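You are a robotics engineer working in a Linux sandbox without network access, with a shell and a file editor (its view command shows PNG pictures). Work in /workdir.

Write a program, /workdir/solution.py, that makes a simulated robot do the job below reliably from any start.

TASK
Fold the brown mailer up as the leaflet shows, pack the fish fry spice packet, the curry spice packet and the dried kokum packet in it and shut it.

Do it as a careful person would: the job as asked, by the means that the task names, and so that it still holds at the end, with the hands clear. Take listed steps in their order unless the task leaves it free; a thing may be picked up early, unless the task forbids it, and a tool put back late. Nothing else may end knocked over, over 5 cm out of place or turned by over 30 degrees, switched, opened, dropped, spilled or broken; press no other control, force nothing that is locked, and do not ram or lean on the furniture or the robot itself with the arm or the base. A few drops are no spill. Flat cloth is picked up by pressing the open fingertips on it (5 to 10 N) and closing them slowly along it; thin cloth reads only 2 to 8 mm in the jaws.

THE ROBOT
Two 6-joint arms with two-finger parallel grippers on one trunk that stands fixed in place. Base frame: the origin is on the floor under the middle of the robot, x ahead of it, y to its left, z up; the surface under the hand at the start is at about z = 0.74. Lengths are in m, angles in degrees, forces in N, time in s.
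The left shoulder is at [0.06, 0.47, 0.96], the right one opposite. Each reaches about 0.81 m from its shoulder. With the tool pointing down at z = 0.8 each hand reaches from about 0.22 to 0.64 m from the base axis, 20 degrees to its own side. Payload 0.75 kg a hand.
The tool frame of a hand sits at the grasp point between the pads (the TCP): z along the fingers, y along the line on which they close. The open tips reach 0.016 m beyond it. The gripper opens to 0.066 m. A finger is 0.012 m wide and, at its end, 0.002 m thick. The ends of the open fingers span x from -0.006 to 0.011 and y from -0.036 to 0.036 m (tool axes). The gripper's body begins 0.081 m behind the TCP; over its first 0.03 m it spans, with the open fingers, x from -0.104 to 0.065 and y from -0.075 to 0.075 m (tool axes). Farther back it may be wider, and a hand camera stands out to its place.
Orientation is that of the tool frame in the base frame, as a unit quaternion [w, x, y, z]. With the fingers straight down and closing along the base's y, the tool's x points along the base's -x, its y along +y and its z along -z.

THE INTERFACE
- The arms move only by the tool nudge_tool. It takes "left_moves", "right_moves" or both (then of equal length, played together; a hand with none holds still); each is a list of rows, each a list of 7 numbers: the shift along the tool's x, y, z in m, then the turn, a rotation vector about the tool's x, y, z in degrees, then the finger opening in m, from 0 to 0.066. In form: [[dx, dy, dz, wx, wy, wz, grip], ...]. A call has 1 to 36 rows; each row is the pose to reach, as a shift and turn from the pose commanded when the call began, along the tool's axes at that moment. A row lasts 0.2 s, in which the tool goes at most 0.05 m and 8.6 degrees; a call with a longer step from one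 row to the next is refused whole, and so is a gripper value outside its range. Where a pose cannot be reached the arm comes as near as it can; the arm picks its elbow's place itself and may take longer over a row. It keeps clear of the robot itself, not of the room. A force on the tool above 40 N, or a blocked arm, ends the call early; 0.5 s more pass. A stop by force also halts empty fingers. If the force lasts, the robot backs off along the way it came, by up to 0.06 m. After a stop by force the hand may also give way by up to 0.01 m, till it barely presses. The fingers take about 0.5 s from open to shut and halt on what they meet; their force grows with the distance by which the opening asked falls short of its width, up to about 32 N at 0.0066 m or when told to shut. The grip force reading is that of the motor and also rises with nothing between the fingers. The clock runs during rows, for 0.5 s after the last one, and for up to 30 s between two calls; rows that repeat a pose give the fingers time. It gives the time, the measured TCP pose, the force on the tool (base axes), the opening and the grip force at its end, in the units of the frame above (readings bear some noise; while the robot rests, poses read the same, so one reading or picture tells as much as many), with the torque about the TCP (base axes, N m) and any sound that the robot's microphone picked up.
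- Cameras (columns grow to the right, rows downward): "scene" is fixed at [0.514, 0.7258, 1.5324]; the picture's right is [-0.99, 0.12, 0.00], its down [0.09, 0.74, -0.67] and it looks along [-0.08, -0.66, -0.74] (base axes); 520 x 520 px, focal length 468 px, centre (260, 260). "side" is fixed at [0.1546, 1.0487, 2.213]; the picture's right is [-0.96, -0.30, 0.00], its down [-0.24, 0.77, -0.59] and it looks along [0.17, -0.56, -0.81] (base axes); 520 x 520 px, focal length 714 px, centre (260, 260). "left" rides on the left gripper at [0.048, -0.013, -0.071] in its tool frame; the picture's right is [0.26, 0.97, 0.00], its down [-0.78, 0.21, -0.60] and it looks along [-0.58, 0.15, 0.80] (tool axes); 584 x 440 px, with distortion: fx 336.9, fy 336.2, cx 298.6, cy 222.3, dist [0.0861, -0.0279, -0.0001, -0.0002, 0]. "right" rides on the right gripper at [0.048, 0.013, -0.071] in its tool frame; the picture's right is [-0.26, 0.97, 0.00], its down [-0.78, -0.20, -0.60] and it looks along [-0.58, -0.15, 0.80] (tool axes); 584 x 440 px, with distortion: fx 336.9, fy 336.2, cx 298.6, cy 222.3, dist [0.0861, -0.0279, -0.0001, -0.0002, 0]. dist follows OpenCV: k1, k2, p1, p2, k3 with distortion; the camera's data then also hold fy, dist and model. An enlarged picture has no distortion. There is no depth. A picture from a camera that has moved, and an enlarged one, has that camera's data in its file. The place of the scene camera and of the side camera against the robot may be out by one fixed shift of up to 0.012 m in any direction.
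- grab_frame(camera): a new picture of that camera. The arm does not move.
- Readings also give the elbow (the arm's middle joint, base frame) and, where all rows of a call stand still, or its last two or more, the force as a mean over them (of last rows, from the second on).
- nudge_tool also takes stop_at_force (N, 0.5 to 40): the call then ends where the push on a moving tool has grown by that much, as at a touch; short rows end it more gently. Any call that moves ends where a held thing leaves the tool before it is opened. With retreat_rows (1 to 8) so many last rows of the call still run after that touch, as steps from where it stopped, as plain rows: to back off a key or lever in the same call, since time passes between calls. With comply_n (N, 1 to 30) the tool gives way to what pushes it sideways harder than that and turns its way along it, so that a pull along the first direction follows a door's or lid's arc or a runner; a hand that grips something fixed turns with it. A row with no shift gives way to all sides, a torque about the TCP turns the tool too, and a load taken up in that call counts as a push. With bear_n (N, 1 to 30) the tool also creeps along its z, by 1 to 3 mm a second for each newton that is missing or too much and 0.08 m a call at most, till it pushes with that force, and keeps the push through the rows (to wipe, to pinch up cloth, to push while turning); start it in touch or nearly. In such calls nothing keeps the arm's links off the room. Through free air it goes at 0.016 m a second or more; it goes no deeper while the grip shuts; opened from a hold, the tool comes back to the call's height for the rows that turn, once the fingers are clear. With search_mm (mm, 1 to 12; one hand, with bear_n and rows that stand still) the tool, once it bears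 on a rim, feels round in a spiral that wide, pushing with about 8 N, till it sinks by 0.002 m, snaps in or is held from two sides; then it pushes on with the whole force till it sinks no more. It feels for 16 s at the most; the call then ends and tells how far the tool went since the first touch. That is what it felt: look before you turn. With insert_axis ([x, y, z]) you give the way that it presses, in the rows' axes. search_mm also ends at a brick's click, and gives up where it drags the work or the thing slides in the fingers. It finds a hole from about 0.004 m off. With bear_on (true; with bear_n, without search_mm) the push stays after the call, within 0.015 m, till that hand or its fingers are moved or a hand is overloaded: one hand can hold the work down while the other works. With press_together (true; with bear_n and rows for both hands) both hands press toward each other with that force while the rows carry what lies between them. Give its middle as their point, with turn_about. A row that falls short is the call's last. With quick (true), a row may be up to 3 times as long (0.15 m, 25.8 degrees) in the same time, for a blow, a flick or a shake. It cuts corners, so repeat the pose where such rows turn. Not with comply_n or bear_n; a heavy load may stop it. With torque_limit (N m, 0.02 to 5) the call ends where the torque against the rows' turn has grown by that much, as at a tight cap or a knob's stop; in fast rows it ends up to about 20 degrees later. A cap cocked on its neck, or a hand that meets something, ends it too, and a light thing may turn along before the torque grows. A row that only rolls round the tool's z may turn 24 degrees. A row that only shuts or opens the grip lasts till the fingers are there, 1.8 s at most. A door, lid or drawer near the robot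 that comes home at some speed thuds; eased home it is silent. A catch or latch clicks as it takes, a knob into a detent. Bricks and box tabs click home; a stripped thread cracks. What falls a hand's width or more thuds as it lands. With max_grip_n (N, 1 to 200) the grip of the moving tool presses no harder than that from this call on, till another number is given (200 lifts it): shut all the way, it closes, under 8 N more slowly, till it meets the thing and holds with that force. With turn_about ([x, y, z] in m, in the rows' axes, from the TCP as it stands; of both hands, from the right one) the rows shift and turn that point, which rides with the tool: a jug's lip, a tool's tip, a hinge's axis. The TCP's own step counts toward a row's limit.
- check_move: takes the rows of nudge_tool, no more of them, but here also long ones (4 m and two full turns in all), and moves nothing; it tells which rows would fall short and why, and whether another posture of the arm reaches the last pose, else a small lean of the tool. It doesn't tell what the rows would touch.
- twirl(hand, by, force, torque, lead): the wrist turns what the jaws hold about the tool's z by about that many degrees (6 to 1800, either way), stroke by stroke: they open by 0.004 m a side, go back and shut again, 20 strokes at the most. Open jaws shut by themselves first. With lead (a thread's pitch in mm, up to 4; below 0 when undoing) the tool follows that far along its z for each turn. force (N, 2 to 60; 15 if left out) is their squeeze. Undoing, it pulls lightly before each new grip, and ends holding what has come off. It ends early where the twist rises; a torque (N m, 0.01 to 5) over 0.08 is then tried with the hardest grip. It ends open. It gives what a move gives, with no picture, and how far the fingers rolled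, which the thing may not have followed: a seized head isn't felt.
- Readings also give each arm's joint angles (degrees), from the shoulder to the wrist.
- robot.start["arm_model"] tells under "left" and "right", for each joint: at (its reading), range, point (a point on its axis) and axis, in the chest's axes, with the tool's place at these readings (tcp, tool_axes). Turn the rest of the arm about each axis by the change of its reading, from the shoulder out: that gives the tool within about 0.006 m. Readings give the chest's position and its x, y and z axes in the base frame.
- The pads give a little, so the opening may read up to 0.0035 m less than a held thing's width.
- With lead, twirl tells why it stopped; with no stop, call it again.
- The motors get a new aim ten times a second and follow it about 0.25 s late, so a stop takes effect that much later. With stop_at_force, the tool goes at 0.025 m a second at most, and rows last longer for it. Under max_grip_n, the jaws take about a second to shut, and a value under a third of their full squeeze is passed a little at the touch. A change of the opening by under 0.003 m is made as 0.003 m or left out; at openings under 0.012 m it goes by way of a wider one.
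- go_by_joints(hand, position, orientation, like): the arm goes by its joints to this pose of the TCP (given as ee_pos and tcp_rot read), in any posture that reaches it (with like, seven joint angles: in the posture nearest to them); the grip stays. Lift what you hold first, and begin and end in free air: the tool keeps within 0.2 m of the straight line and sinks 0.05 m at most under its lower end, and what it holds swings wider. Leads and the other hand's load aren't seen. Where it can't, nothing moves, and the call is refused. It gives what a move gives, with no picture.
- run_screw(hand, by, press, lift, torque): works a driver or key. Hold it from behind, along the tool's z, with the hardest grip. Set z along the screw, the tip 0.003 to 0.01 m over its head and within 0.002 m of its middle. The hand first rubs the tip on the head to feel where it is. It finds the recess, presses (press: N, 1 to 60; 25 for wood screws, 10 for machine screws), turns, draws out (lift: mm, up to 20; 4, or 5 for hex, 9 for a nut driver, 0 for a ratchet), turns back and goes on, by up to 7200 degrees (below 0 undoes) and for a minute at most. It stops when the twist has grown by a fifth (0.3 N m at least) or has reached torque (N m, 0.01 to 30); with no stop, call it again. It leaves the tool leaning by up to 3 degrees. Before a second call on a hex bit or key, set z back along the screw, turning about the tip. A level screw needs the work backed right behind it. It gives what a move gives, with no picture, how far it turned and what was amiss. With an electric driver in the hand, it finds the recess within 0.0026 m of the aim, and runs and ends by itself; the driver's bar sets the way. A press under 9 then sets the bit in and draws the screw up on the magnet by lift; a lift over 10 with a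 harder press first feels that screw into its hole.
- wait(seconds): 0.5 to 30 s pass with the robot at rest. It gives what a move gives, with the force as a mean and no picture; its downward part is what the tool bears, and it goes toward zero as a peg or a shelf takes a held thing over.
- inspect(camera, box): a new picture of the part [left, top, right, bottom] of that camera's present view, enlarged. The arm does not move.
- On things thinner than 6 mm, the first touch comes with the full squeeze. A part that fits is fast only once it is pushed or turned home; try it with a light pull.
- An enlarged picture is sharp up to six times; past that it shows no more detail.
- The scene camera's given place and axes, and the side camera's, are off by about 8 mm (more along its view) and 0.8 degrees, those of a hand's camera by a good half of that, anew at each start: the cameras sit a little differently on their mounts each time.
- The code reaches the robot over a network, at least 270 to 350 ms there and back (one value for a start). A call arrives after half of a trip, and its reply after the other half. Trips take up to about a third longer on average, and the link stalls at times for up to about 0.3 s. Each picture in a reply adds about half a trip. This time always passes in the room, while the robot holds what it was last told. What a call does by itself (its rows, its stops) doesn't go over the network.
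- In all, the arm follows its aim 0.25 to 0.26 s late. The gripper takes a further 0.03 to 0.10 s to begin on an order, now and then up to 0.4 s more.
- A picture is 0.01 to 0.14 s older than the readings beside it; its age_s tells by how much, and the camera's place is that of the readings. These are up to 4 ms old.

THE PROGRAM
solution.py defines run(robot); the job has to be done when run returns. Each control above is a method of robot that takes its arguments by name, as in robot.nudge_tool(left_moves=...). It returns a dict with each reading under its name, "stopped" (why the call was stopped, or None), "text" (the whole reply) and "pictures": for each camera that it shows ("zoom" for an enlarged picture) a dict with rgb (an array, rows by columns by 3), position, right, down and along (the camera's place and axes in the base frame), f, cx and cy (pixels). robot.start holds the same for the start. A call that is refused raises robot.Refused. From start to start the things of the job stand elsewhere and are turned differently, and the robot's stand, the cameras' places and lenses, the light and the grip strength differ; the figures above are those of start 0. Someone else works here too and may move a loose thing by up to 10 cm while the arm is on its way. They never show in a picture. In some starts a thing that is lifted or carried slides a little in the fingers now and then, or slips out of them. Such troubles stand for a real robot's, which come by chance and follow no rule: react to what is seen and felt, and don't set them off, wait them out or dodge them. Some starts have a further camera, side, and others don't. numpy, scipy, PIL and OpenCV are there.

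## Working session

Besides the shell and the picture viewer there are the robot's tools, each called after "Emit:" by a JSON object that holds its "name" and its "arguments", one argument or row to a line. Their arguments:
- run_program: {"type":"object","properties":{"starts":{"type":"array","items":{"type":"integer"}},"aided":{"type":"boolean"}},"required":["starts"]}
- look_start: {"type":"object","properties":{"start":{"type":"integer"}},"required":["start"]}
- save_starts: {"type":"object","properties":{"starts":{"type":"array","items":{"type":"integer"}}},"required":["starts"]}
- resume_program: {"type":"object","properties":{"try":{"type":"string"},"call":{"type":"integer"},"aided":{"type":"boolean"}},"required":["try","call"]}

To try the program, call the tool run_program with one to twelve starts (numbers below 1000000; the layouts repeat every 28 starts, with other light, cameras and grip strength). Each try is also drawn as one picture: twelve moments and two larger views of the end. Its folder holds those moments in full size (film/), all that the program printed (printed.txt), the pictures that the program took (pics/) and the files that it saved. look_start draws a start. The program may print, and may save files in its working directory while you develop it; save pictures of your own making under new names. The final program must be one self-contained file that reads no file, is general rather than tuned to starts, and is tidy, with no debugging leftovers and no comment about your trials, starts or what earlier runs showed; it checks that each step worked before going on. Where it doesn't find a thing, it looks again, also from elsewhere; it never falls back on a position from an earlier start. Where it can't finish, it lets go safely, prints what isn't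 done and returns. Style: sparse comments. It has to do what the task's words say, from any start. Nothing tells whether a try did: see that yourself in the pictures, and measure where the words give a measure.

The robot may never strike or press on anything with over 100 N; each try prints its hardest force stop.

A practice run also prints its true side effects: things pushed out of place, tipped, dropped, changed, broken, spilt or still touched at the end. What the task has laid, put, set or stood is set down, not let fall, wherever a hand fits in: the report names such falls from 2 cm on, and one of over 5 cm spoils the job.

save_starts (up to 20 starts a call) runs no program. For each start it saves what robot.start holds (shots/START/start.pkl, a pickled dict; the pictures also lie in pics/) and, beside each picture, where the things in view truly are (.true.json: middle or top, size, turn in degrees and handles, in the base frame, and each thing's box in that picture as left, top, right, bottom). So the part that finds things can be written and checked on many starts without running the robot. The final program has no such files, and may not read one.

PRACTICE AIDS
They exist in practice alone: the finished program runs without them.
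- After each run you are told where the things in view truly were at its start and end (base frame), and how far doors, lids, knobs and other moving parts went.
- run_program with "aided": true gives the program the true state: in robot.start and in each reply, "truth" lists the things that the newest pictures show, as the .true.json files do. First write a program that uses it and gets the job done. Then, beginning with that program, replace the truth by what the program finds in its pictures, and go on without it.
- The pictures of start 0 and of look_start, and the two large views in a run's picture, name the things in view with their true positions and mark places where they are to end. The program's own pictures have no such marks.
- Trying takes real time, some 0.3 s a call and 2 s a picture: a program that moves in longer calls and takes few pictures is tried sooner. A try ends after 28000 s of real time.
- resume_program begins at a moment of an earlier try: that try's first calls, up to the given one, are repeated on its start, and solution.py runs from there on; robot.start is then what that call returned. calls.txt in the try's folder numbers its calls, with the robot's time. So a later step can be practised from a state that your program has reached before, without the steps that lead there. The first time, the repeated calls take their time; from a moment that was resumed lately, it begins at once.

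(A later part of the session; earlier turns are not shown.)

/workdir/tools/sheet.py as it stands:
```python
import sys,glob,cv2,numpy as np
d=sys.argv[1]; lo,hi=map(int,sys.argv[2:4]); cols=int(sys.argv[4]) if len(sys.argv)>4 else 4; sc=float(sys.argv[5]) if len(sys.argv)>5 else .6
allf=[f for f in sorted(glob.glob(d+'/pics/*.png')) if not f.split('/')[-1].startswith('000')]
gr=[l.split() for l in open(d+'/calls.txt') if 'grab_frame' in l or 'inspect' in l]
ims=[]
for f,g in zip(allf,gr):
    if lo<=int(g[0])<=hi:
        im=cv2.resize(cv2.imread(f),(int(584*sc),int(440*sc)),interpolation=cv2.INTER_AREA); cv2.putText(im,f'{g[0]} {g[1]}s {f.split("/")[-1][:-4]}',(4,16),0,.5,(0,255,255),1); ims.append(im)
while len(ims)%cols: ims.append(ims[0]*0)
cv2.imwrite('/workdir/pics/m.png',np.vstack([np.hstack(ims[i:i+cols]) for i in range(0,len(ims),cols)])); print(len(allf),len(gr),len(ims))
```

```bash
cd /workdir; cat src/n_run.py; cat src/z_dev.py; cat mk.sh; ls runs/101_start168; grep -n -B12 -A3 TROUBLE runs/101_start168/notes.txt | cut -c1-260 | head -90
```

```text
def run(robot):
    job, tasks = Job(robot), list(Job.TASKS)
    try:
        while tasks:
            job.carry_out(Job.TASKS[tasks[0]])
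            tasks.pop(0)
    except Exception as trouble:
        print(f'Not done: {"; ".join(tasks)}. Reason: {trouble}.')
    for _ in range(3):
        try:
            return job.withdraw()
        except Trouble as trouble:
            print(f'The hands are not clear yet: {trouble}.')
import pickle, sys, traceback, base64
np.set_printoptions(precision=4,suppress=True,linewidth=200)
LOG=open('log.txt','w'); NOTE=open('notes.txt','w'); SHOTS=[]; CALLS=[]; T={}; SEEN=[]; BEFORE=[]; CHECK={}
SHORT={'front wall':'front','back wall':'back','lid':'lid','tuck flap':'tuck'}
for _s in('left','right'): SHORT.update({f'{_s} {a}':_s[0]+b for a,b in(('front ear','fe'),('back ear','be'),('outer wall','out'),('wall top','top'),('inner wall','in'),('lid wing','wing'))})
KNOWN={'stopped','text','clock','chest position','chest axes','pictures','truth','stops so far'}
VARIANT=0
def say(*a): print(*a,file=LOG,flush=True)
def note(*a): say('##',*a); print(*a,file=NOTE,flush=True)
def absorb(r):
    if r.get('truth'): SEEN[:]=[]
    for t in r.get('truth') or []:
        n=t['name'].replace('brown mailer ',''); n=SHORT.get(n,n); T[n]=t; SEEN.append(n)
def tangles(): return ' '.join('%s=%.0f'%(n,T[n]['now']) for n in sorted(SEEN) if abs(T[n].get('now',0))>1.5)
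def tframe():
    m=T['brown mailer']; return np.array([*m['centre'][:2],TABLE]),(m['yaw']+90+90)%180-90
def tbox(): return '%.0f %.0f %.0f %.0f/%.0f'%(*(np.array(T['brown mailer']['centre'])-[0,0,.7415])*1e3,tframe()[1],T['brown mailer'].get('tilt',0)) if 'brown mailer' in SEEN else ''
def tfind(k): return next((t for n,t in T.items() if n.startswith(k) and n in SEEN),None)
def terr(k,x):
    t=tfind(k); return '?' if t is None else '%.0f %.0f %.0f %.0f'%(*(x[:3]-t['centre'])*1e3,(x[3]-t['yaw']+90)%180-90)
def tpack(k):
    t=tfind(k)
    if t is None or 'brown mailer' not in T: return ''
    c,y=tframe(); return 'in box %s yaw %.0f tilt %.0f'%((rot_z(-y)@(t['centre']-c)*1e3).round(),(t['yaw']-y)%180,t['tilt'])
class Spy:
    def __init__(s,robot): s.r=robot; s.start=robot.start; s.Refused=robot.Refused; s.last=robot.start; absorb(robot.start)
    def __getattr__(s,name):
        def call(**k):
            r=getattr(s.r,name)(**k); absorb(r); d={a:b for a,b in r.items() if a not in('pictures','text')}; d['call']=(name,k); CALLS.append(d)
            if 'left_ee_pos' in r: s.last=d
            for p in r.get('pictures',{}).values(): SHOTS.append(dict(cam=k.get('camera'),box=k.get('box'),pic=p,r={a:b for a,b in s.last.items() if a!='pictures'},n=len(CALLS),T={n:T[n] for n in SEEN}))
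            return r
        return call
def _log(s,arms):
    r=s.state
    for a in arms: say(len(CALLS),'%.0fs'%r['clock'],a.name[0],(a.read()[0]*1e3).round().astype(int),((a.read()[0]-a.aim[0])*1e3).round().astype(int),'F',a.force().round().astype(int),'w%.1f'%(a.width()*1e3),r['stopped'] or '',*[f'{k}: {v}' for k,v in r.items() if k not in KNOWN and not k.startswith(('left','right'))],'|',tbox(),tangles())
    for k,v in r.items():
        if 'out of reach' in k: note(len(CALLS),'REACH',k[:5],v[:150])
Rig.log=_log
def _mark(s,tag,cam=None):
    if cam: s.rig.robot.grab_frame(camera=cam)
    note(len(CALLS),tag,'|',tbox(),tangles())
Job.mark=_mark
def _report(s,arm):
    d=(s.pose-[*tframe()[0][:2],tframe()[1]])*[1e3,1e3,1] if 'brown mailer' in SEEN else s.pose*[1e3,1e3,1]; sd=np.sqrt(np.diag(s.cov))[33:]
    A=[f"{n}={a:.0f}"+(f"({T[n]['now']:.0f})" if n in SEEN else '')+('?'*int(e>3)) for (n,a),e in zip(s.angles.items(),sd) if abs(a)>2.5 or n in SEEN and abs(T[n]['now'])>2.5]
    note(len(CALLS),'look',arm.name[0],'/'.join(map(str,s.scores)),'%.0f %.0f %.1f'%tuple(d),*A)
Scene.report=_report
def zoom(job,cam='side',size=.22):
    P=job.pics; cam=cam if cam in P else 'scene'; c=P[cam]; d=job.place([0,0,.06])-c['position']; z=d@c['along']; u=c['f']*(d@c['right'])/z+c['cx']; v=c['f']*(d@c['down'])/z+c['cy']; w=min(250,c['f']*size/z)
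    u=np.clip(u,w,520-w); v=np.clip(v,w,520-w); job.rig.robot.inspect(camera=cam,box=[int(u-w),int(v-w),int(u+w),int(v+w)])
def _plain(o): return {k:v for k,v in vars(o).items() if k not in('rig','scene','left','right','picture','mounted','robot','latest')}
def checkpoint(j,name):
    st={k:v for k,v in j.rig.state.items() if k not in('pictures','text','truth','arm_model')}
    CHECK[name]=pickle.dumps(dict(n=len(CALLS),job=_plain(j),scene=_plain(j.scene),left=_plain(j.left),right=_plain(j.right),state=st,mounted=[a.name for a in j.scene.mounted]))
    pickle.dump(CHECK,open('check.pkl','wb')); note(len(CALLS),'%.0fs'%st['clock'],'>>',name)
WANT=dict(back_wall=dict(back=62),front_wall=dict(front=55),left_ears=dict(lfe=75,lbe=75),left_side=dict(lout=75),left_latch=dict(ltop=70,back=85),
          right_ears=dict(rfe=75,rbe=75),right_flap=dict(rout=8),right_side=dict(rout=75),right_latch=dict(rtop=70),fold_tuck=dict(tuck=50),left_wing=dict(lwing=85),right_wing=dict(rwing=85),shut=dict(lid=85,tuck=80))
def run(robot):
    try:
        spy=Spy(robot); skip=None; troubles=0
        if RESUME:
            c=pickle.loads(base64.b64decode(RESUME[1])); spy.start=spy.last=c['state']; j=Job(spy); skip=RESUME[0]; CALLS.extend([None]*c['n'])
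            for o,k in((j,'job'),(j.scene,'scene'),(j.left,'left'),(j.right,'right')): vars(o).update(c[k])
            j.scene.mounted={getattr(j,h) for h in c['mounted']}
            if GRAFT:
                j.rig.state=spy.last=robot.start
                for a in (j.left,j.right):
                    w=a.width(); a.reset(0.0 if w<.012 else min(OPEN,w)); cc,yy=tframe(); note('tip',a.name,(rot_z(-yy)@(a.tip()-cc)*1e3).round(),'F',a.force().round(),'w',w)
                note('truth',tbox(),tangles()); print(open('notes.txt').read()); exec(GRAFT)
        else: j=Job(spy); j.pics={k:{a:b for a,b in p.items() if a!='rgb'} for k,p in robot.start['pictures'].items()}
        for task,steps in Job.TASKS.items():
            again=''
            while True:
                try:
                    if again and task!='find the mailer': checkpoint(j,'trouble'+again); j.take_stock()
                    for f in steps:
                        if skip and f.__name__!=skip: continue
                        skip=None
                        checkpoint(j,f.__name__+again)
                        if f.__name__==STOP: return
                        f(j)
                        bad=[(n,T[n]['now']) for n,lo in WANT.get(f.__name__,{}).items() if n in SEEN and T[n]['now']<lo]
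                        if bad: note('BAD',bad); zoom(j)
                        if j.rig.state['clock']>1500: raise Exception('too long')
                    break
                except Trouble as e:
                    note('TROUBLE',str(e)[:200],[(f.name,f.lineno) for f in traceback.extract_tb(e.__traceback__)][1:]); print('TROUBLE',e); zoom(j)
                    troubles+=1; again=str(troubles)
                    if troubles>TRIES: raise
        j.withdraw(); checkpoint(j,'end'); j.rig.robot.grab_frame(camera='scene'); note('END',tbox(),tangles())
    except Exception as e:
        note('FAILED',repr(e)[:200],[(f.name,f.lineno) for f in traceback.extract_tb(e.__traceback__)][1:]); print('FAILED',repr(e)[:100])
    finally: pickle.dump(SHOTS,open('shots.pkl','wb')); pickle.dump(CALLS,open('log.pkl','wb')); pickle.dump(BEFORE,open('before.pkl','wb'))
#!/usr/bin/env python3
# ./mk.sh [stop=STAGE] [from=RUNPREFIX:CHECKPOINT[:STAGE]]
import sys,glob,pickle,base64,ast
if sys.argv[1:]==['final']:
    import re
    s=''.join(l for f in sorted(glob.glob('/workdir/src/[a-x]*.py')) for l in open(f) if not l.rstrip().endswith('#dev'))
    s=re.sub(r'\n\n\n(    def )',r'\n\n\1',s); ast.parse(s)
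    assert not re.search(r'\b(note|say|zoom|mark|BEFORE|SHOTS|terr)\b|self\.m\(',s),re.findall(r'.*\b(?:note|say|zoom|mark|BEFORE|SHOTS|terr)\b.*',s)
    open('/workdir/solution.py','w').write(s); print(s.count('\n'),'lines'); sys.exit()
o=dict(a.split('=',1) for a in sys.argv[1:]); s=''.join(open(f).read() for f in sorted(glob.glob('/workdir/src/*.py'))); R=None
if 'from' in o:
    r,c,*st=o['from'].split(':'); d=sorted(glob.glob(f'/workdir/runs/{r}*'))[-1]; b=pickle.load(open(d+'/check.pkl','rb'))[c]; R=((st or [c])[0],base64.b64encode(b).decode()); print('resume',d.split('/')[-1],'call',pickle.loads(b)['n'])
s+=f'TRIES={o.get("tries",2)}\nSTOP={o.get("stop")!r}\nRESUME={R!r}\nGRAFT={o.get("graft")!r}\n'; ast.parse(s); open('/workdir/solution.py','w').write(s)
before.pkl
calls.txt
check.pkl
film
film.png
log.pkl
log.txt
notes.txt
pics
printed.txt
shots.pkl
solution.py
63-152 landed up [ 30.  105.7  79.2] low [-12.9  93.   56.9] F [-1. -6.  4.] click 0 | 393 232 -1 -6/0 back=82 front=90 lbe=90 lfe=90 lid=-32 lin=107 lout=90 ltop=73 lwing=-3
64-153 closed up [ 31.2 101.2  77.7] low [-10.4  92.9  55.9] F [-0. -7.  3.] click 0 | 393 232 -1 -6/0 back=82 front=90 lbe=90 lfe=90 lid=-32 lin=105 lout=90 ltop=75 lwing=-3
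65-154 pressed up [ 31.2 101.1  75.7] low [-11.3  92.8  53.4] F [-3. -8. 25.] click 1 | 393 232 -1 -6/0 back=82 front=90 lbe=89 lfe=89 lid=-32 lin=93 lout=90 ltop=88 lwing=-3
66-159 316s >> right_ears
67-161 look l 162/m144 2 -0 -0.2 front=90(90) back=89 lid=-35 lfe=90(90) lbe=90 lout=90 ltop=90(88) lin=90(92) lwing=-9(-3)? rbe=-22(-22) rwing=3(-1)
68-164 wall held 8.4 | 393 231 -1 -6/0 back=88 front=90 lbe=90 lfe=90 lin=93 lout=90 ltop=88 lwing=-3
69-165 carried | 393 231 -1 -6/0 back=88 front=90 lbe=90 lfe=90 lin=93 lout=90 ltop=88 lwing=-3
70-167 carried | 372 239 -1 -4/0 back=88 front=90 lbe=90 lfe=90 lin=93 lout=90 ltop=88 lwing=-3
71-169 look r 157/m140 2 2 -0.0 front=90(90) back=89(88) lid=-33 lfe=89(90) lbe=89(90) lout=90(90) ltop=90(88) lin=90(93) lwing=-2(-3) rfe=-4(-1) rbe=-22
72-170 REACH right row 6 (row 6: the arm would meet the robot's body; short by 0.012 m and 4.0 degrees)
73-171 REACH right row 2 (row 2: the arm would meet the robot's body; short by 0.004 m and 1.0 degrees)
74-jump right True [-7. -3. 15.]
75:TROUBLE a move was refused: it found no way there; nothing moved [('right_ears', 1406), ('fold_ear', 1209), ('fold_in', 1193), ('travel', 243), ('travel', 321), ('jump', 249), ('call', 269)]
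76-173 337s >> trouble1
77-jump left True [-2. -1. -5.]
78-jump right True [2. 0. 0.]
79-183 look l 132/132/131 1 0 0.2 front=90(90) back=89(88) lid=-33(-33) lfe=89(90) lbe=89(90) lout=91(90) ltop=90(87) lin=90(93) lwing=-2(-3)? rfe=40? rbe=-21
80-183 353s >> right_ears1
81-185 look l 156 2 2 0.0 front=90(90) back=89(88) lid=-34(-33) lfe=90(90) lbe=89(90) lout=91(90) ltop=90(87) lin=90(93) lwing=2(-3)? rfe=40? rbe=-22 rwing=3(-1)
82-188 wall held 8.4 | 372 239 0 -4/0 back=88 front=90 lbe=90 lfe=90 lid=-33 lin=94 lout=90 ltop=87 lwing=-3
83-189 carried | 372 239 0 -4/0 back=88 front=90 lbe=90 lfe=90 lid=-33 lin=94 lout=90 ltop=87 lwing=-3
84-191 carried | 372 239 -1 -4/0 back=88 front=90 lbe=90 lfe=90 lid=-33 lin=94 lout=90 ltop=86 lwing=-3
85-193 look r 150 2 2 -0.1 front=91(90) back=89(88) lid=-33 tuck=-3 lfe=90(90) lbe=89(90) lout=91(90) ltop=90(86) lin=90(94) lwing=-2(-3) rfe=33(-1)? rbe=-22
86-194 REACH right row 6 (row 6: the arm would meet the robot's body; short by 0.013 m and 5.0 degrees)
87-195 REACH right row 2 (row 2: the arm would meet the robot's body; short by 0.003 m and 1.0 degrees)
88-jump right True [-9. -3. 15.]
89:TROUBLE a move was refused: it found no way there; nothing moved [('right_ears', 1406), ('fold_ear', 1209), ('fold_in', 1193), ('travel', 243), ('travel', 321), ('jump', 249), ('call', 269)]
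90-197 374s >> trouble2
91-jump left True [-2.  1. -3.]
92-jump right True [ 1. -2.  5.]
93-207 look l 137/137/135 2 0 0.1 front=91(90) back=89(88) lid=-33(-33) lfe=90(90) lbe=89(90) lout=91(90) ltop=90(86) lin=90(94) lwing=-3(-3) rfe=40? rbe=-22 rwing=3
94-207 390s >> right_ears2
95-209 look l 149 2 2 -0.1 front=90(90) back=89(88) lid=-34(-33) lfe=90(90) lbe=89(90) lout=91(90) ltop=90(86) lin=90(94) lwing=3(-3)? rfe=41? rbe=-22
96-212 wall held 8.4 | 372 239 -1 -4/0 back=88 front=90 lbe=90 lfe=90 lid=-33 lin=95 lout=90 ltop=86 lwing=-3
97-213 carried | 372 239 -1 -4/0 back=88 front=90 lbe=90 lfe=90 lid=-33 lin=95 lout=90 ltop=86 lwing=-3
98-215 carried | 372 239 0 -4/0 back=88 front=90 lbe=90 lfe=90 lid=-33 lin=95 lout=90 ltop=86 lwing=-3
99-217 look r 151 2 2 -0.3 front=90(90) back=89(88) lid=-33 tuck=-3 lfe=90(90) lbe=89(90) lout=91(90) ltop=91(86) lin=90(95) lwing=-2(-3) rfe=34(-1)? rbe=-21
100-218 REACH right row 6 (row 6: the arm would meet the robot's body; short by 0.012 m and 5.0 degrees)
101-219 REACH right row 2 (row 2: the arm would meet the robot's body; short by 0.005 m and 1.0 degrees)
102-jump right True [-8. -3. 14.]
103:TROUBLE a move was refused: it found no way there; nothing moved [('right_ears', 1406), ('fold_ear', 1209), ('fold_in', 1193), ('travel', 243), ('travel', 321), ('jump', 249), ('call', 269)]
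104-221 410s >> trouble3
105-jump left True [-1.  0. -4.]
106-jump right True [ 2. -1.  4.]
107-231 look l 132/133/132 3 -0 -0.0 front=90(90) back=89(88) lid=-33(-33) lfe=90(90) lbe=89(90) lout=91(90) ltop=91(85) lin=90(95) lwing=-4(-3) rfe=40? rbe=-21 rwing=3
108-231 427s >> right_ears3
109-233 look l 148 3 1 -0.2 front=90(90) back=89(88) lid=-34(-33) lfe=90(90) lbe=89(90) lout=91(90) ltop=91(85) lin=90(95) lwing=0(-3)? rfe=41? rbe=-22 rwing=3(-1)
110-236 wall held 8.4 | 372 239 0 -4/0 back=88 front=90 lbe=90 lfe=90 lid=-33 lin=95 lout=90 ltop=85 lwing=-3
111-237 carried | 372 239 -1 -4/0 back=88 front=90 lbe=90 lfe=90 lid=-33 lin=95 lout=90 ltop=85 lwing=-3
112-239 carried | 371 239 -1 -4/0 back=88 front=90 lbe=90 lfe=90 lid=-33 lin=95 lout=90 ltop=85 lwing=-3
113-241 look r 151 3 2 -0.1 front=90(90) back=89(88) lid=-33 tuck=-3 lfe=90(90) lbe=89(90) lout=91(90) ltop=91(85) lin=90(95) lwing=-2(-3) rfe=34(-1)? rbe=-21
114-242 REACH right row 5 (row 5: the arm would meet the robot's body; short by 0.003 m and 2.0 degrees)
115-243 REACH right row 3 (row 3: the arm would meet the robot's body; short by 0.017 m and 4.0 degrees)
116-jump right True [-10.   5.  17.]
117:TROUBLE a move was refused: it found no way there; nothing moved [('right_ears', 1406), ('fold_ear', 1209), ('fold_in', 1193), ('travel', 243), ('travel', 321), ('jump', 249), ('call', 269)]
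118-245 447s >> trouble4
119-jump left True [-1.  1. -5.]
120-jump right True [-1. -2.  1.]
121-255 look l 136/137/136 3 1 0.1 front=90(90) back=89(88) lid=-33(-33) lfe=90(90) lbe=89(90) lout=91(90) ltop=91(84) lin=90(95) lwing=-3(-3) rfe=40? rbe=-21 rwing=3
122-255 463s >> right_ears4
123-257 look l 148 3 2 -0.1 front=90(90) back=89(88) lid=-33(-33) lfe=90(90) lbe=89(90) lout=91(90) ltop=91(84) lin=90(95) lwing=4(-3)? rfe=41? rbe=-22 rwing=5(-1)
124-260 wall held 8.4 | 371 239 0 -4/0 back=88 front=90 lbe=90 lfe=90 lid=-33 lin=96 lout=90 ltop=85 lwing=-3
125-261 carried | 371 239 -1 -4/0 back=88 front=90 lbe=90 lfe=90 lid=-33 lin=96 lout=90 ltop=85 lwing=-3
126-263 carried | 371 240 0 -4/0 back=89 front=90 lbe=90 lfe=90 lid=-33 lin=96 lout=90 ltop=84 lwing=-3
127-265 look r 150 3 1 0.1 front=90(90) back=89(89) lid=-32 tuck=-4 lfe=90(90) lbe=89(90) lout=91(90) ltop=91(84) lin=90(96) lwing=-2(-3) rfe=37(-1)? rbe=-22
128-266 REACH right row 6 (row 6: the arm would meet the robot's body; short by 0.011 m and 5.0 degrees)
129-267 REACH right row 2 (row 2: the arm would meet the robot's body; short by 0.005 m and 1.0 degrees)
130-jump right True [-8. -1. 15.]
131:TROUBLE a move was refused: it found no way there; nothing moved [('right_ears', 1406), ('fold_ear', 1209), ('fold_in', 1193), ('travel', 243), ('travel', 321), ('jump', 249), ('call', 269)]
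132-FAILED Trouble('a move was refused: it found no way there; nothing moved') [('right_ears', 1406), ('fold_ear', 1209), ('fold_in', 1193), ('travel', 243), ('travel', 321), ('jump', 249), ('call', 269)]
```

```bash
cd /workdir; diff old/src_095/m_steps.py src/m_steps.py; grep -c REACH runs/101_start*/notes.txt; grep -h REACH runs/101_start*/notes.txt | cut -c1-150 | sort | uniq -c | sort -rn | head -40
```

```text
37a38
>         """Pose for looking at a point of the mailer, or a like one that the arm can reach."""
39c40,44
<         return arm.viewing(spot, self.scene.pose[2] + arm.side * heading, slant, distance)
---
>         for turn, steeper in ((0, 0), (15, 0), (0, 15), (-15, 0), (30, 15), (-30, 15)):
>             pose = arm.viewing(spot, self.scene.pose[2] + arm.side * (heading + turn), slant - steeper, distance)
>             if arm.nearest(*pose[:2]) is not None:
>                 break
>         return pose
81c86
<             if np.linalg.norm(off[:2]) < 0.013 and off[2] > -0.014:
---
>             if np.linalg.norm(off[:2]) < 0.013 and off[2] > -0.009:
311,314c316,318
<             if self.folded:
<                 break
<             self.bring(self.WORK, 2)
<             if self.scene.angles['front'] > (70 if sweeps < 2 else 58):
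---
>             if self.scene.angles['lout'] < 15:
>                 self.bring(self.WORK, 2)
>             if self.folded or self.scene.angles['front'] > (70 if sweeps < 2 else 58):
356,357c360,361
<         angles = (-45, -10, 20, 45, 70, 90, 110, 135)
<         path = [station(a, np.interp(a, (45, 110), radii), gap) for a in angles[:-1]]
---
>         angles = (-62, -10, 20, 45, 70, 90, 110, 135)
>         path = [station(a, np.interp(a, (-62, -10, 45, 110), (0.052, radii[0], *radii)), gap) for a in angles[:-1]]
824c828,831
<         """Fold a lid wing in; the other hand bears on the front wall's middle, or the mailer would turn about it."""
---
>         """Fold a lid wing in; the other hand bears on the front wall's middle, or the mailer would turn about it.
> 
>         Its fingers lie as flat as the robot's stand allows, for steep ones slide off the wall and tip the mailer.
>         """
830c837
<         name, lean = arm.name[0] + 'wing', (-38, 40, 0)
---
>         name, lean = arm.name[0] + 'wing', (-38, np.interp(self.scene.pose[0], (0.312, 0.335), (40, 48)), 0)
836c843
<             self.hold(other, (-0.036, 0, 0.065), lean, (0.04, 0.05, 0.11), -55, 70, 0.28, force=13)
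---
>             self.hold(other, (-0.035, 0, 0.068), lean, (0.04, 0.05, 0.11), -55, 70, 0.28, force=13)
runs/101_start161/notes.txt:0
runs/101_start162/notes.txt:0
runs/101_start163/notes.txt:1
runs/101_start164/notes.txt:0
runs/101_start165/notes.txt:0
runs/101_start166/notes.txt:0
runs/101_start167/notes.txt:0
runs/101_start168/notes.txt:10
runs/101_start169/notes.txt:0
runs/101_start170/notes.txt:1
runs/101_start171/notes.txt:1
runs/101_start172/notes.txt:0
      1 384 REACH left  row 3 (row 3: the arm would meet the robot's body; short by 0.008 m and 1.0 degrees)
      1 329 REACH left  row 3 (row 3: the arm would meet the robot's body; short by 0.005 m and 1.0 degrees)
      1 267 REACH right row 2 (row 2: the arm would meet the robot's body; short by 0.005 m and 1.0 degrees)
      1 266 REACH right row 6 (row 6: the arm would meet the robot's body; short by 0.011 m and 5.0 degrees)
      1 243 REACH right row 3 (row 3: the arm would meet the robot's body; short by 0.017 m and 4.0 degrees)
      1 242 REACH right row 5 (row 5: the arm would meet the robot's body; short by 0.003 m and 2.0 degrees)
      1 219 REACH right row 2 (row 2: the arm would meet the robot's body; short by 0.005 m and 1.0 degrees)
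      1 218 REACH right row 6 (row 6: the arm would meet the robot's body; short by 0.012 m and 5.0 degrees)
      1 195 REACH right row 2 (row 2: the arm would meet the robot's body; short by 0.003 m and 1.0 degrees)
      1 194 REACH right row 6 (row 6: the arm would meet the robot's body; short by 0.013 m and 5.0 degrees)
      1 177 REACH right row 8 (row 8: the arm would meet the robot's body; short by 0.01 m and 2.0 degrees)
      1 171 REACH right row 2 (row 2: the arm would meet the robot's body; short by 0.004 m and 1.0 degrees)
      1 170 REACH right row 6 (row 6: the arm would meet the robot's body; short by 0.012 m and 4.0 degrees)
```

```bash
cd /workdir; grep -n -B14 -A16 TROUBLE runs/101_start171/notes.txt | cut -c1-220; echo; grep -n -A30 '>> left_wing' runs/101_start169/notes.txt | cut -c1-220; echo;  grep -n -A30 '>> left_wing' runs/101_start172/notes.txt | cut -c1-220
```

```text
30-76 farthest w 3.3 | 388 238 -1 -1/0 back=151 lbe=-37 lid=-63 lwing=-21 rbe=-43
31-82 look l 73/133/139 1 -0 0.7 back=77(77) lid=-29(-29) lbe=-21 lwing=7(-4)? rbe=-22(-22)
32-82 162s >> front_wall
33-87 look l 132 1 0 0.7 back=79(77) lid=-33(-29) lbe=-22? lwing=10? rbe=-21(-22) rwing=4(0)
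34-hold off [-3. -1.  5.]
35-92 pried -7.4/-0.0 2.0/0.0 30.4/42.2 | 392 234 -1 -3/0 back=77 lfe=67 rbe=-22
36-95 look l 112/110/110 2 1 0.2 back=79(77) lid=-35(-30)? lfe=1(32)? lbe=-22? lwing=9? rbe=-22(-22) rwing=4(0)?
37-100 pried -7.7/0.1 10.8/0.6 35.1/42.8 | 392 234 -1 -3/0 back=77 lfe=74 rbe=-22
38-103 look l 83/84/83 2 1 0.3 back=81(77) lid=-35(-30)? lfe=38 lbe=-18 lwing=9? rbe=-22(-22)? rwing=4(0)?
39-106 pinched 1.9 | 392 234 -1 -3/0 back=77 lfe=50 rbe=-22
40-107 farthest w 8.3 | 399 235 2 -6/2 back=78 front=35 lfe=46 rbe=-22 rout=2
41-112 look l 85/110/m67/m89 -0 1 0.7 front=16(15) back=79(78) lid=-33(-30) lfe=36(36) lbe=-20 lwing=7? rbe=-20(-22)
42-116 look l 121 -1 1 0.6 front=17(15) back=79(78) lid=-33(-30) lfe=36(36) lbe=-20 lwing=14? rbe=-20(-22)
43-hold off [-2. -4.  5.]
44:TROUBLE a move was cut short [('front_wall', 1152), ('sweep_front', 1133), ('go', 215), ('go', 311), ('play', 306)]
45-123 244s >> trouble1
46-jump left True [-2.  0.  1.]
47-jump right True [-4.  3.  7.]
48-133 look l -72/-80/-43/-31/m132/m130/m172/m167 -0 1 0.0 front=57(55) back=76(76) lid=-32(-32) lfe=35(33) lbe=-21(-18) lwing=18(-4)? rbe=-22 rwing=3
49-133 260s >> back_wall1
50-133 260s >> front_wall1
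51-jump left True [-1.  1. -2.]
52-141 look l 169/m150 -1 1 0.5 front=56(55) back=75 lid=-32 lfe=35(33) lbe=-22 lwing=24(-4)? rbe=-21(-20)
53-jump right True [ 1. -5.  4.]
54-jump left True [-2.  0. -2.]
55-150 look l 160/m150 -1 0 1.1 front=55 back=75 lid=-32 lfe=35(33) lbe=-22(-18) lwing=25(-4)? rbe=-21(-20)
56-jump right True [  2.   6. -10.]
57-155 look l 149 -1 1 1.1 front=56(55) back=76(75) lid=-33(-32) lfe=34(33) lbe=-22 lwing=25(-4)? rbe=-19(-20)
58-hold off [-4. -4.  5.]
59-160 front held | 399 233 -1 -9/0 back=80 front=134 lbe=-18 lid=-32 rbe=-19 rfe=-28
60-164 look l 52/54/128/128/m59/m128/m128/m148 -0 -2 0.3 front=77(78) back=79(80) lid=-32(-32) lfe=12(12) lbe=-19 lwing=24(-4)? rfe=-10(-12) rbe=-20(-19) rwing=4(0)

135:299 595s >> left_wing
136-306 look l 77/m61 2 -3 0.7 front=90(89) back=89(90) tuck=72(76) lfe=89(90) lbe=89 lout=89 ltop=92(94) lin=90(85) lwing=-6 rfe=89(90) rbe=89 rout=90(90) rtop=91(95) rin=91(85)
137-hold off [ 1. -0.  2.]
138-309 flap pinched 4.7 | 324 112 0 1/0 back=90 front=89 lbe=90 lid=4 lin=86 lout=90 ltop=94 lwing=172 rfe=90 rtop=94 tuck=76
139-310 flap free | 324 112 -1 1/0 back=90 front=89 lfe=90 ltop=94 lwing=93 rfe=90 rin=85 rout=90 rtop=94 tuck=76
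140-312 625s >> right_wing
141-319 look r 116/m76 5 -2 0.1 front=90(90) back=89(90) tuck=73(76) lfe=89(90) lbe=89 lout=89(90) ltop=92(94) lin=90(86) lwing=93(93)? rfe=89(90) rbe=89 rout=90 rtop=91(94) rin=91
142-hold off [-3.  5. -1.]
143-322 flap pinched 0.0 | 323 113 0 4/0 back=91 front=90 lfe=90 lid=15 ltop=93 lwing=93 rbe=90 rin=86 rtop=94 rwing=27 tuck=76
144-323 flap free | 314 104 -1 -4/0 back=91 front=91 lfe=90 lid=5 lin=86 lout=90 ltop=93 lwing=93 rtop=94 rwing=25 tuck=73
145-331 look l 48/69/55/m55/m97/m87 3 -6 0.7 front=90(91) back=89 tuck=65(73) lfe=89(90) lbe=89(90) lout=89(90) ltop=92(93) lin=90(86) lwing=100(93) rfe=89 rbe=89 rout=90 rtop=91(93) rin=90 rwing=32(25)
146-338 look r 110/m86 3 -4 0.8 front=90(91) back=90(90) tuck=70 lfe=89(90) lbe=89 lout=89(90) ltop=92(93) lin=90(86) lwing=98(93)? rfe=89(90) rbe=89 rout=90 rtop=91(93) rin=90(86) rwing=23
147-hold off [-3.  3. -3.]
148-341 flap pinched 4.7 | 314 105 0 -5/1 back=91 front=89 lfe=90 lid=4 ltop=92 rbe=90 rin=87 rout=90 rtop=93 rwing=172 tuck=73
149-342 flap free | 314 105 0 -5/1 back=91 front=88 lfe=90 lid=3 lin=87 lout=90 ltop=92 rfe=90 rin=87 rtop=93 rwing=93
150-346 698s >> shut
151-348 look l 72/m60 2 -6 0.2 front=90(89) back=90 lid=6(2) tuck=70(73) lfe=89(90) lbe=89(90) lout=89(90) ltop=92(92) lin=90(87) lwing=97(93) rfe=89 rbe=89 rout=90 rtop=91(93) rin=90 rwing=94(93)
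152-350 astride | 312 106 -1 -5/0 back=91 front=89 lbe=90 lid=2 lin=87 lout=90 ltop=92 lwing=93 rtop=93 rwing=93 tuck=73
153-351 tuck in | 312 106 -1 -5/0 back=91 front=89 lfe=90 lid=29 lin=87 lout=90 ltop=92 lwing=93 rtop=93 rwing=93 tuck=118
154-352 ((50, 116, 0.036, 0.038), array([0.   , 0.   , 0.002])) | 312 106 -1 -5/0 back=91 front=89 lfe=90 lid=41 lin=87 lout=90 ltop=92 lwing=93 rtop=93 rwing=93 tuck=120
155-353 ((66, 111, 0.036, 0.035), array([-0.   ,  0.   ,  0.001])) | 312 106 -1 -5/0 back=91 front=89 lfe=90 lid=58 lin=87 lout=90 ltop=92 lwing=93 rtop=93 rwing=93 tuck=118
156-354 ((73, -12), array([0.004, 0.001, 0.003])) | 310 106 -1 -5/0 back=91 front=89 lfe=90 lid=60 lin=87 lout=90 ltop=92 lwing=93 rtop=93 rwing=93 tuck=108
157-355 ((82, 0), array([0.002, 0.001, 0.002])) | 310 106 -1 -4/0 back=91 front=89 lfe=90 lid=72 lin=87 lout=90 ltop=92 lwing=93 rtop=93 rwing=93 tuck=104
158-356 ((91, 8), array([0.002, 0.001, 0.002])) | 310 106 -1 -4/0 back=91 front=89 lbe=90 lfe=90 lid=83 lin=87 lout=90 ltop=92 lwing=93 rwing=93 tuck=96
159-357 pressed 1 | 308 110 -1 -4/0 back=91 front=89 lbe=90 lfe=90 lid=92 lin=87 lout=90 ltop=92 lwing=93 rtop=93 tuck=88
160-358 left | 308 110 -1 -4/0 back=91 front=89 lfe=90 lid=91 lin=87 lout=90 ltop=92 lwing=93 rtop=93 rwing=93 tuck=88
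161-360 look l -24/12/34/52/m-34/m-20/m15/m35 2 -5 -0.8 front=90(89) back=90(91) lid=93(91) tuck=92(88)? lfe=89(90) lbe=89(90) lout=89(90) ltop=92(92) lin=90(87) lwing=92(93)? rfe=89 rbe=89 rout=90 rtop=91(93) rin=90 rwi
162-366 739s >> end
163-END 308 110 -1 -4/0 lbe=90 lfe=90 lin=87 lout=90 ltop=92 lwing=93 rbe=90 rin=87 rout=90 rtop=93 rwing=93

140:312 606s >> left_wing
141-320 look l 56 5 1 0.7 front=90(90) back=89(90) lid=5(3) tuck=70(74) lfe=89(90) lbe=89 lout=89 ltop=92(93) lin=90 lwing=-2(-3) rfe=89(90) rbe=90 rout=89(90) rtop=90(95) rin=90(85) rwing=7?
142-hold off [ 0. -2.  1.]
143-323 flap pinched 4.2 | 321 108 0 4/0 back=91 front=90 lbe=90 lid=8 lin=87 lout=90 ltop=92 lwing=172 rfe=90 rtop=94 tuck=74
144-324 flap free | 321 108 -1 4/0 back=91 front=90 lfe=90 lid=3 ltop=92 lwing=94 rfe=90 rin=85 rout=90 rtop=94 tuck=74
145-326 636s >> right_wing
146-332 look r 75/m87 3 -11 0.5 front=90(91) back=89(91) lid=6(3) tuck=70(74) lfe=89(90) lbe=89(90) lout=89(90) ltop=92(92) lin=90(87) lwing=92(94)? rfe=89 rbe=90 rout=89 rtop=90(94) rin=90 rwing=16
147-hold off [ 5. 19.  4.]
148-338 look r 74 4 -4 -0.9 front=90(91) back=89(91) lid=6(3) tuck=69(74) lfe=89(90) lbe=89 lout=89 ltop=92(92) lin=90(88) lwing=91? rfe=89(90) rbe=90 rout=89(90) rtop=90(94) rin=90(85) rwing=17?
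149-hold off [-6. -5. -1.]
150-341 flap pinched 4.2 | 320 103 0 5/0 back=91 front=91 lfe=90 lid=8 rbe=90 rfe=90 rin=85 rout=90 rtop=94 rwing=172 tuck=73
151-342 flap free | 320 103 -1 5/0 back=91 front=91 lfe=90 lid=3 lin=88 ltop=92 rfe=90 rin=85 rtop=94 rwing=93 tuck=73
152-346 675s >> shut
153-348 look l 79/m61 7 -4 -0.8 front=90(91) back=89(91) lid=7(3) tuck=68(73) lfe=89(90) lbe=89(90) lout=89(90) ltop=92(92) lin=90(88) lwing=101(94) rfe=89 rbe=90 rout=89 rtop=91 rin=90 rwing=97
154-350 astride | 319 104 -1 4/0 back=91 front=91 lbe=90 lid=3 lin=88 lout=90 ltop=92 lwing=94 rtop=94 rwing=93 tuck=73
155-351 tuck in | 319 104 -1 4/0 back=91 front=91 lfe=90 lid=33 lin=88 lout=90 ltop=92 lwing=94 rtop=94 rwing=93 tuck=115
156-352 ((50, 116, 0.036, 0.038), array([-0.002, -0.002,  0.002])) | 318 104 -1 4/0 back=91 front=91 lfe=90 lid=44 lin=88 lout=90 ltop=92 lwing=94 rtop=94 rwing=93 tuck=119
157-353 ((66, 111, 0.036, 0.035), array([-0.002, -0.002,  0.002])) | 318 104 -1 4/0 back=91 front=91 lfe=90 lid=60 lin=88 lout=90 ltop=92 lwing=94 rtop=94 rwing=93 tuck=115
158-354 ((73, -12), array([0.003, 0.001, 0.001])) | 318 105 -1 4/0 back=91 front=89 lfe=90 lid=65 lin=88 lout=90 ltop=91 lwing=94 rtop=94 rwing=93 tuck=107
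159-355 ((82, 0), array([0.002, 0.001, 0.001])) | 318 105 -1 4/0 back=91 front=89 lfe=90 lid=76 lin=88 lout=90 ltop=91 lwing=94 rtop=94 rwing=93 tuck=101
160-356 ((91, 8), array([0.002, 0.001, 0.001])) | 318 105 -1 4/0 back=91 front=89 lbe=90 lfe=90 lid=87 lin=88 lout=90 ltop=91 lwing=94 rwing=93 tuck=93
161-357 pressed 1 | 317 107 -1 4/0 back=91 front=89 lbe=90 lfe=90 lid=92 lin=88 lout=90 ltop=91 lwing=94 rtop=94 tuck=88
162-358 left | 317 107 -1 4/0 back=91 front=89 lfe=90 lid=91 lin=88 lout=90 ltop=91 lwing=94 rtop=94 rwing=93 tuck=88
163-360 look l 17/13/51/63/m-4/m-0/m47/m50 10 -6 -0.4 front=90(89) back=90(91) lid=92(91) tuck=90(88)? lfe=89(90) lbe=89(90) lout=89(90) ltop=92(91) lin=91(88) lwing=93(94)? rfe=89 rbe=90 rout=89 rtop=91 rin=90 rwing=92?
164-366 714s >> end
165-END 317 107 -1 4/0 lbe=90 lfe=90 lin=88 lout=90 ltop=91 lwing=94 rfe=90 rin=86 rout=90 rtop=94
```

```bash
cd /workdir; grep -n -E '^(10[5-9]|11[0-9]|12[0-4]) ' runs/101_start171/log.txt | cut -c1-230; sed -n 118,124p runs/101_start171/calls.txt | cut -c1-300; python3 - <<'E'
import pickle
C=pickle.load(open('/workdir/runs/101_start171/log.pkl','rb'))
for i in range(117,123):
    c=C[i]; print(i+1,c['call'][0],{k:(len(v) if isinstance(v,list) else v) for k,v in c['call'][1].items()},c.get('stopped'),c.get('left_ee_pos'),c.get('left_contact_force'),c.get('right_ee_pos'),c.get('right_contact_force'))
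E
```

```text
145:105 207s l [311 363 771] [ 0 -1  0] F [1 1 1] w35.5  | 392 234 -1 -3/0 back=77 lfe=36 rbe=-22
146:106 208s l [310 363 770] [-1 -1 -1] F [2 2 2] w1.9  | 392 234 -1 -3/0 back=77 lfe=50 rbe=-22
148:107 212s l [344 368 793] [-6  1 -2] F [-8  5  0] w8.3  | 399 235 2 -6/2 back=78 front=35 lfe=46 rbe=-22 rout=2
150:108 214s l [324 372 781] [ 2 -1  1] F [ 5 -4 -3] w1.9  | 393 233 1 -3/1 back=78 front=32 lfe=27 rbe=-22 rout=2
151:109 216s l [321 373 781] [-1  1  1] F [1 1 0] w35.8  | 393 233 -1 -3/0 back=78 front=15 lfe=36 rbe=-22
152:110 217s l [327 440 810] [ 1 -2  0] F [ 0  0 -3] w35.8  | 393 233 -1 -3/0 back=78 front=15 lfe=36 rbe=-22
153:111 220s l [311 382 888] [-3 -1 -1] F [4 0 0] w66.0  | 393 233 -1 -3/0 back=78 front=15 lfe=36 lid=-30 rbe=-22
156:113 223s r [402 157 774] [0 1 3] F [ 1  1 -2] w0.0  | 393 233 -1 -3/0 back=78 front=15 lfe=36 lid=-30 rbe=-22
157:114 224s r [412 134 770] [1 0 2] F [ 6  6 -3] w0.0  | 393 233 -1 -3/0 back=78 front=15 lfe=36 lid=-30 rbe=-22
158:115 226s r [408 131 761] [-2 -4  2] F [-4 -6 22] w0.0  | 393 233 -1 -3/0 back=78 front=15 lfe=36 lid=-30 rbe=-22
161:117 228s l [296 214 828] [ 2 -1  1] F [-2  3  1] w66.0  | 393 233 -1 -3/0 back=78 front=15 lfe=36 lid=-30 rbe=-22
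162:118 230s l [296 215 769] [1 0 1] F [ 1 -1  1] w66.0  | 393 233 -1 -3/0 back=78 front=15 lfe=36 lid=-30 rbe=-22
163:119 231s r [408 131 761] [-3 -4  2] F [ 1 -8 22] w0.0  | 392 233 -1 -3/0 back=78 front=15 lfe=36 lid=-30 rbe=-22
164:120 239s l [359 208 811] [-31  -3  16] F [-5  1  7] w40.6  | 394 234 0 -4/1 back=78 front=97 lbe=-18 lfe=35 lid=-30 rbe=-22
165:121 242s l [377 204 806] [-14  -6  11] F [-1  0  0] w30.6 stopped in row 11 (left hand): the force on the tool passed its limit at 40 N (the readings are from after the stop); the commanded pose is now the measured one stopped
166:122 244s r [423 123 761] [ 12 -12   2] F [ 6 -3 16] w0.0  | 435 223 -1 -15/0 back=77 front=85 lfe=33 lid=-31 rbe=-20
169:124 246s l [377 204 806] [0 0 0] F [ 0 -1 -3] w50.8  | 435 223 -1 -15/0 back=77 front=72 lfe=33 lid=-31 rbe=-20
118 230.0 s nudge_tool
119 231.2 s nudge_tool
120 239.3 s nudge_tool
121 242.3 s nudge_tool
122 243.6 s nudge_tool
123 243.9 s inspect
124 245.5 s nudge_tool
118 nudge_tool {'left_moves': 4} None [0.2944, 0.2059, 0.7684] [0.7, -0.7, 1.2] [0.4093, 0.1274, 0.7569] [-3.2, -5.0, 22.4]
119 nudge_tool {'right_moves': 1} None [0.2942, 0.2062, 0.7679] [0.1, -0.1, 1.1] [0.4093, 0.1271, 0.7569] [1.3, -8.2, 22.1]
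120 nudge_tool {'left_moves': 36} None [0.3568, 0.1957, 0.8125] [-4.6, 1.0, 7.0] [0.4094, 0.1277, 0.7569] [2.8, -3.4, 22.2]
121 nudge_tool {'left_moves': 36} stopped in row 11 (left hand): the force on the tool passed its limit at 40 N (the readings are from after the stop); the commanded pose is now the measured one [0.3724, 0.1898, 0.8072] [-0.8, -0.5, -0.1] [0.4247, 0.1205, 0.7571] [1.9, 1.6, 1.6]
122 nudge_tool {'right_moves': 2} None [0.372, 0.1898, 0.807] [-0.8, 0.8, 0.5] [0.4242, 0.1197, 0.7569] [5.8, -3.3, 16.0]
123 inspect {'camera': 'side', 'box': 4} None None None None None
```

```bash
cd /workdir; python3 tools/sheet.py runs/101_start171 108 124 4 0.6; ls runs/101_start171/pics | head -80 | tr '\n' ' '
```

```text
66 66 4
000_left.json 000_left.png 000_right.json 000_right.png 000_scene.json 000_scene.png 000_side.json 000_side.png 003_left.json 003_left.png 006_left.json 006_left.png 008_left.json 008_left.png 012_right.json 012_right.png 015_right.json 015_right.png 025_left.json 025_left.png 033_left.json 033_left.png 043_left.json 043_left.png 054_left.json 054_left.png 060_left.json 060_left.png 075_left.json 075_left.png 085_left.json 085_left.png 091_left.json 091_left.png 105_left.json 105_left.png 111_left.json 111_left.png 121_left.json 121_left.png 130_left.json 130_left.png 141_left.json 141_left.png 145_left.json 145_left.png 153_zoom.json 153_zoom.png 164_left.json 164_left.png 173_left.json 173_left.png 183_left.json 183_left.png 189_left.json 189_left.png 199_left.json 199_left.png 203_zoom.json 203_zoom.png 205_left.json 205_left.png 210_left.json 210_left.png 217_left.json 217_left.png 223_left.json 223_left.png 226_left.json 226_left.png 234_left.json 234_left.png 256_left.json 256_left.png 265_right.json 265_right.png 271_right.json 271_right.png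 275_right.json 275_right.png 
```

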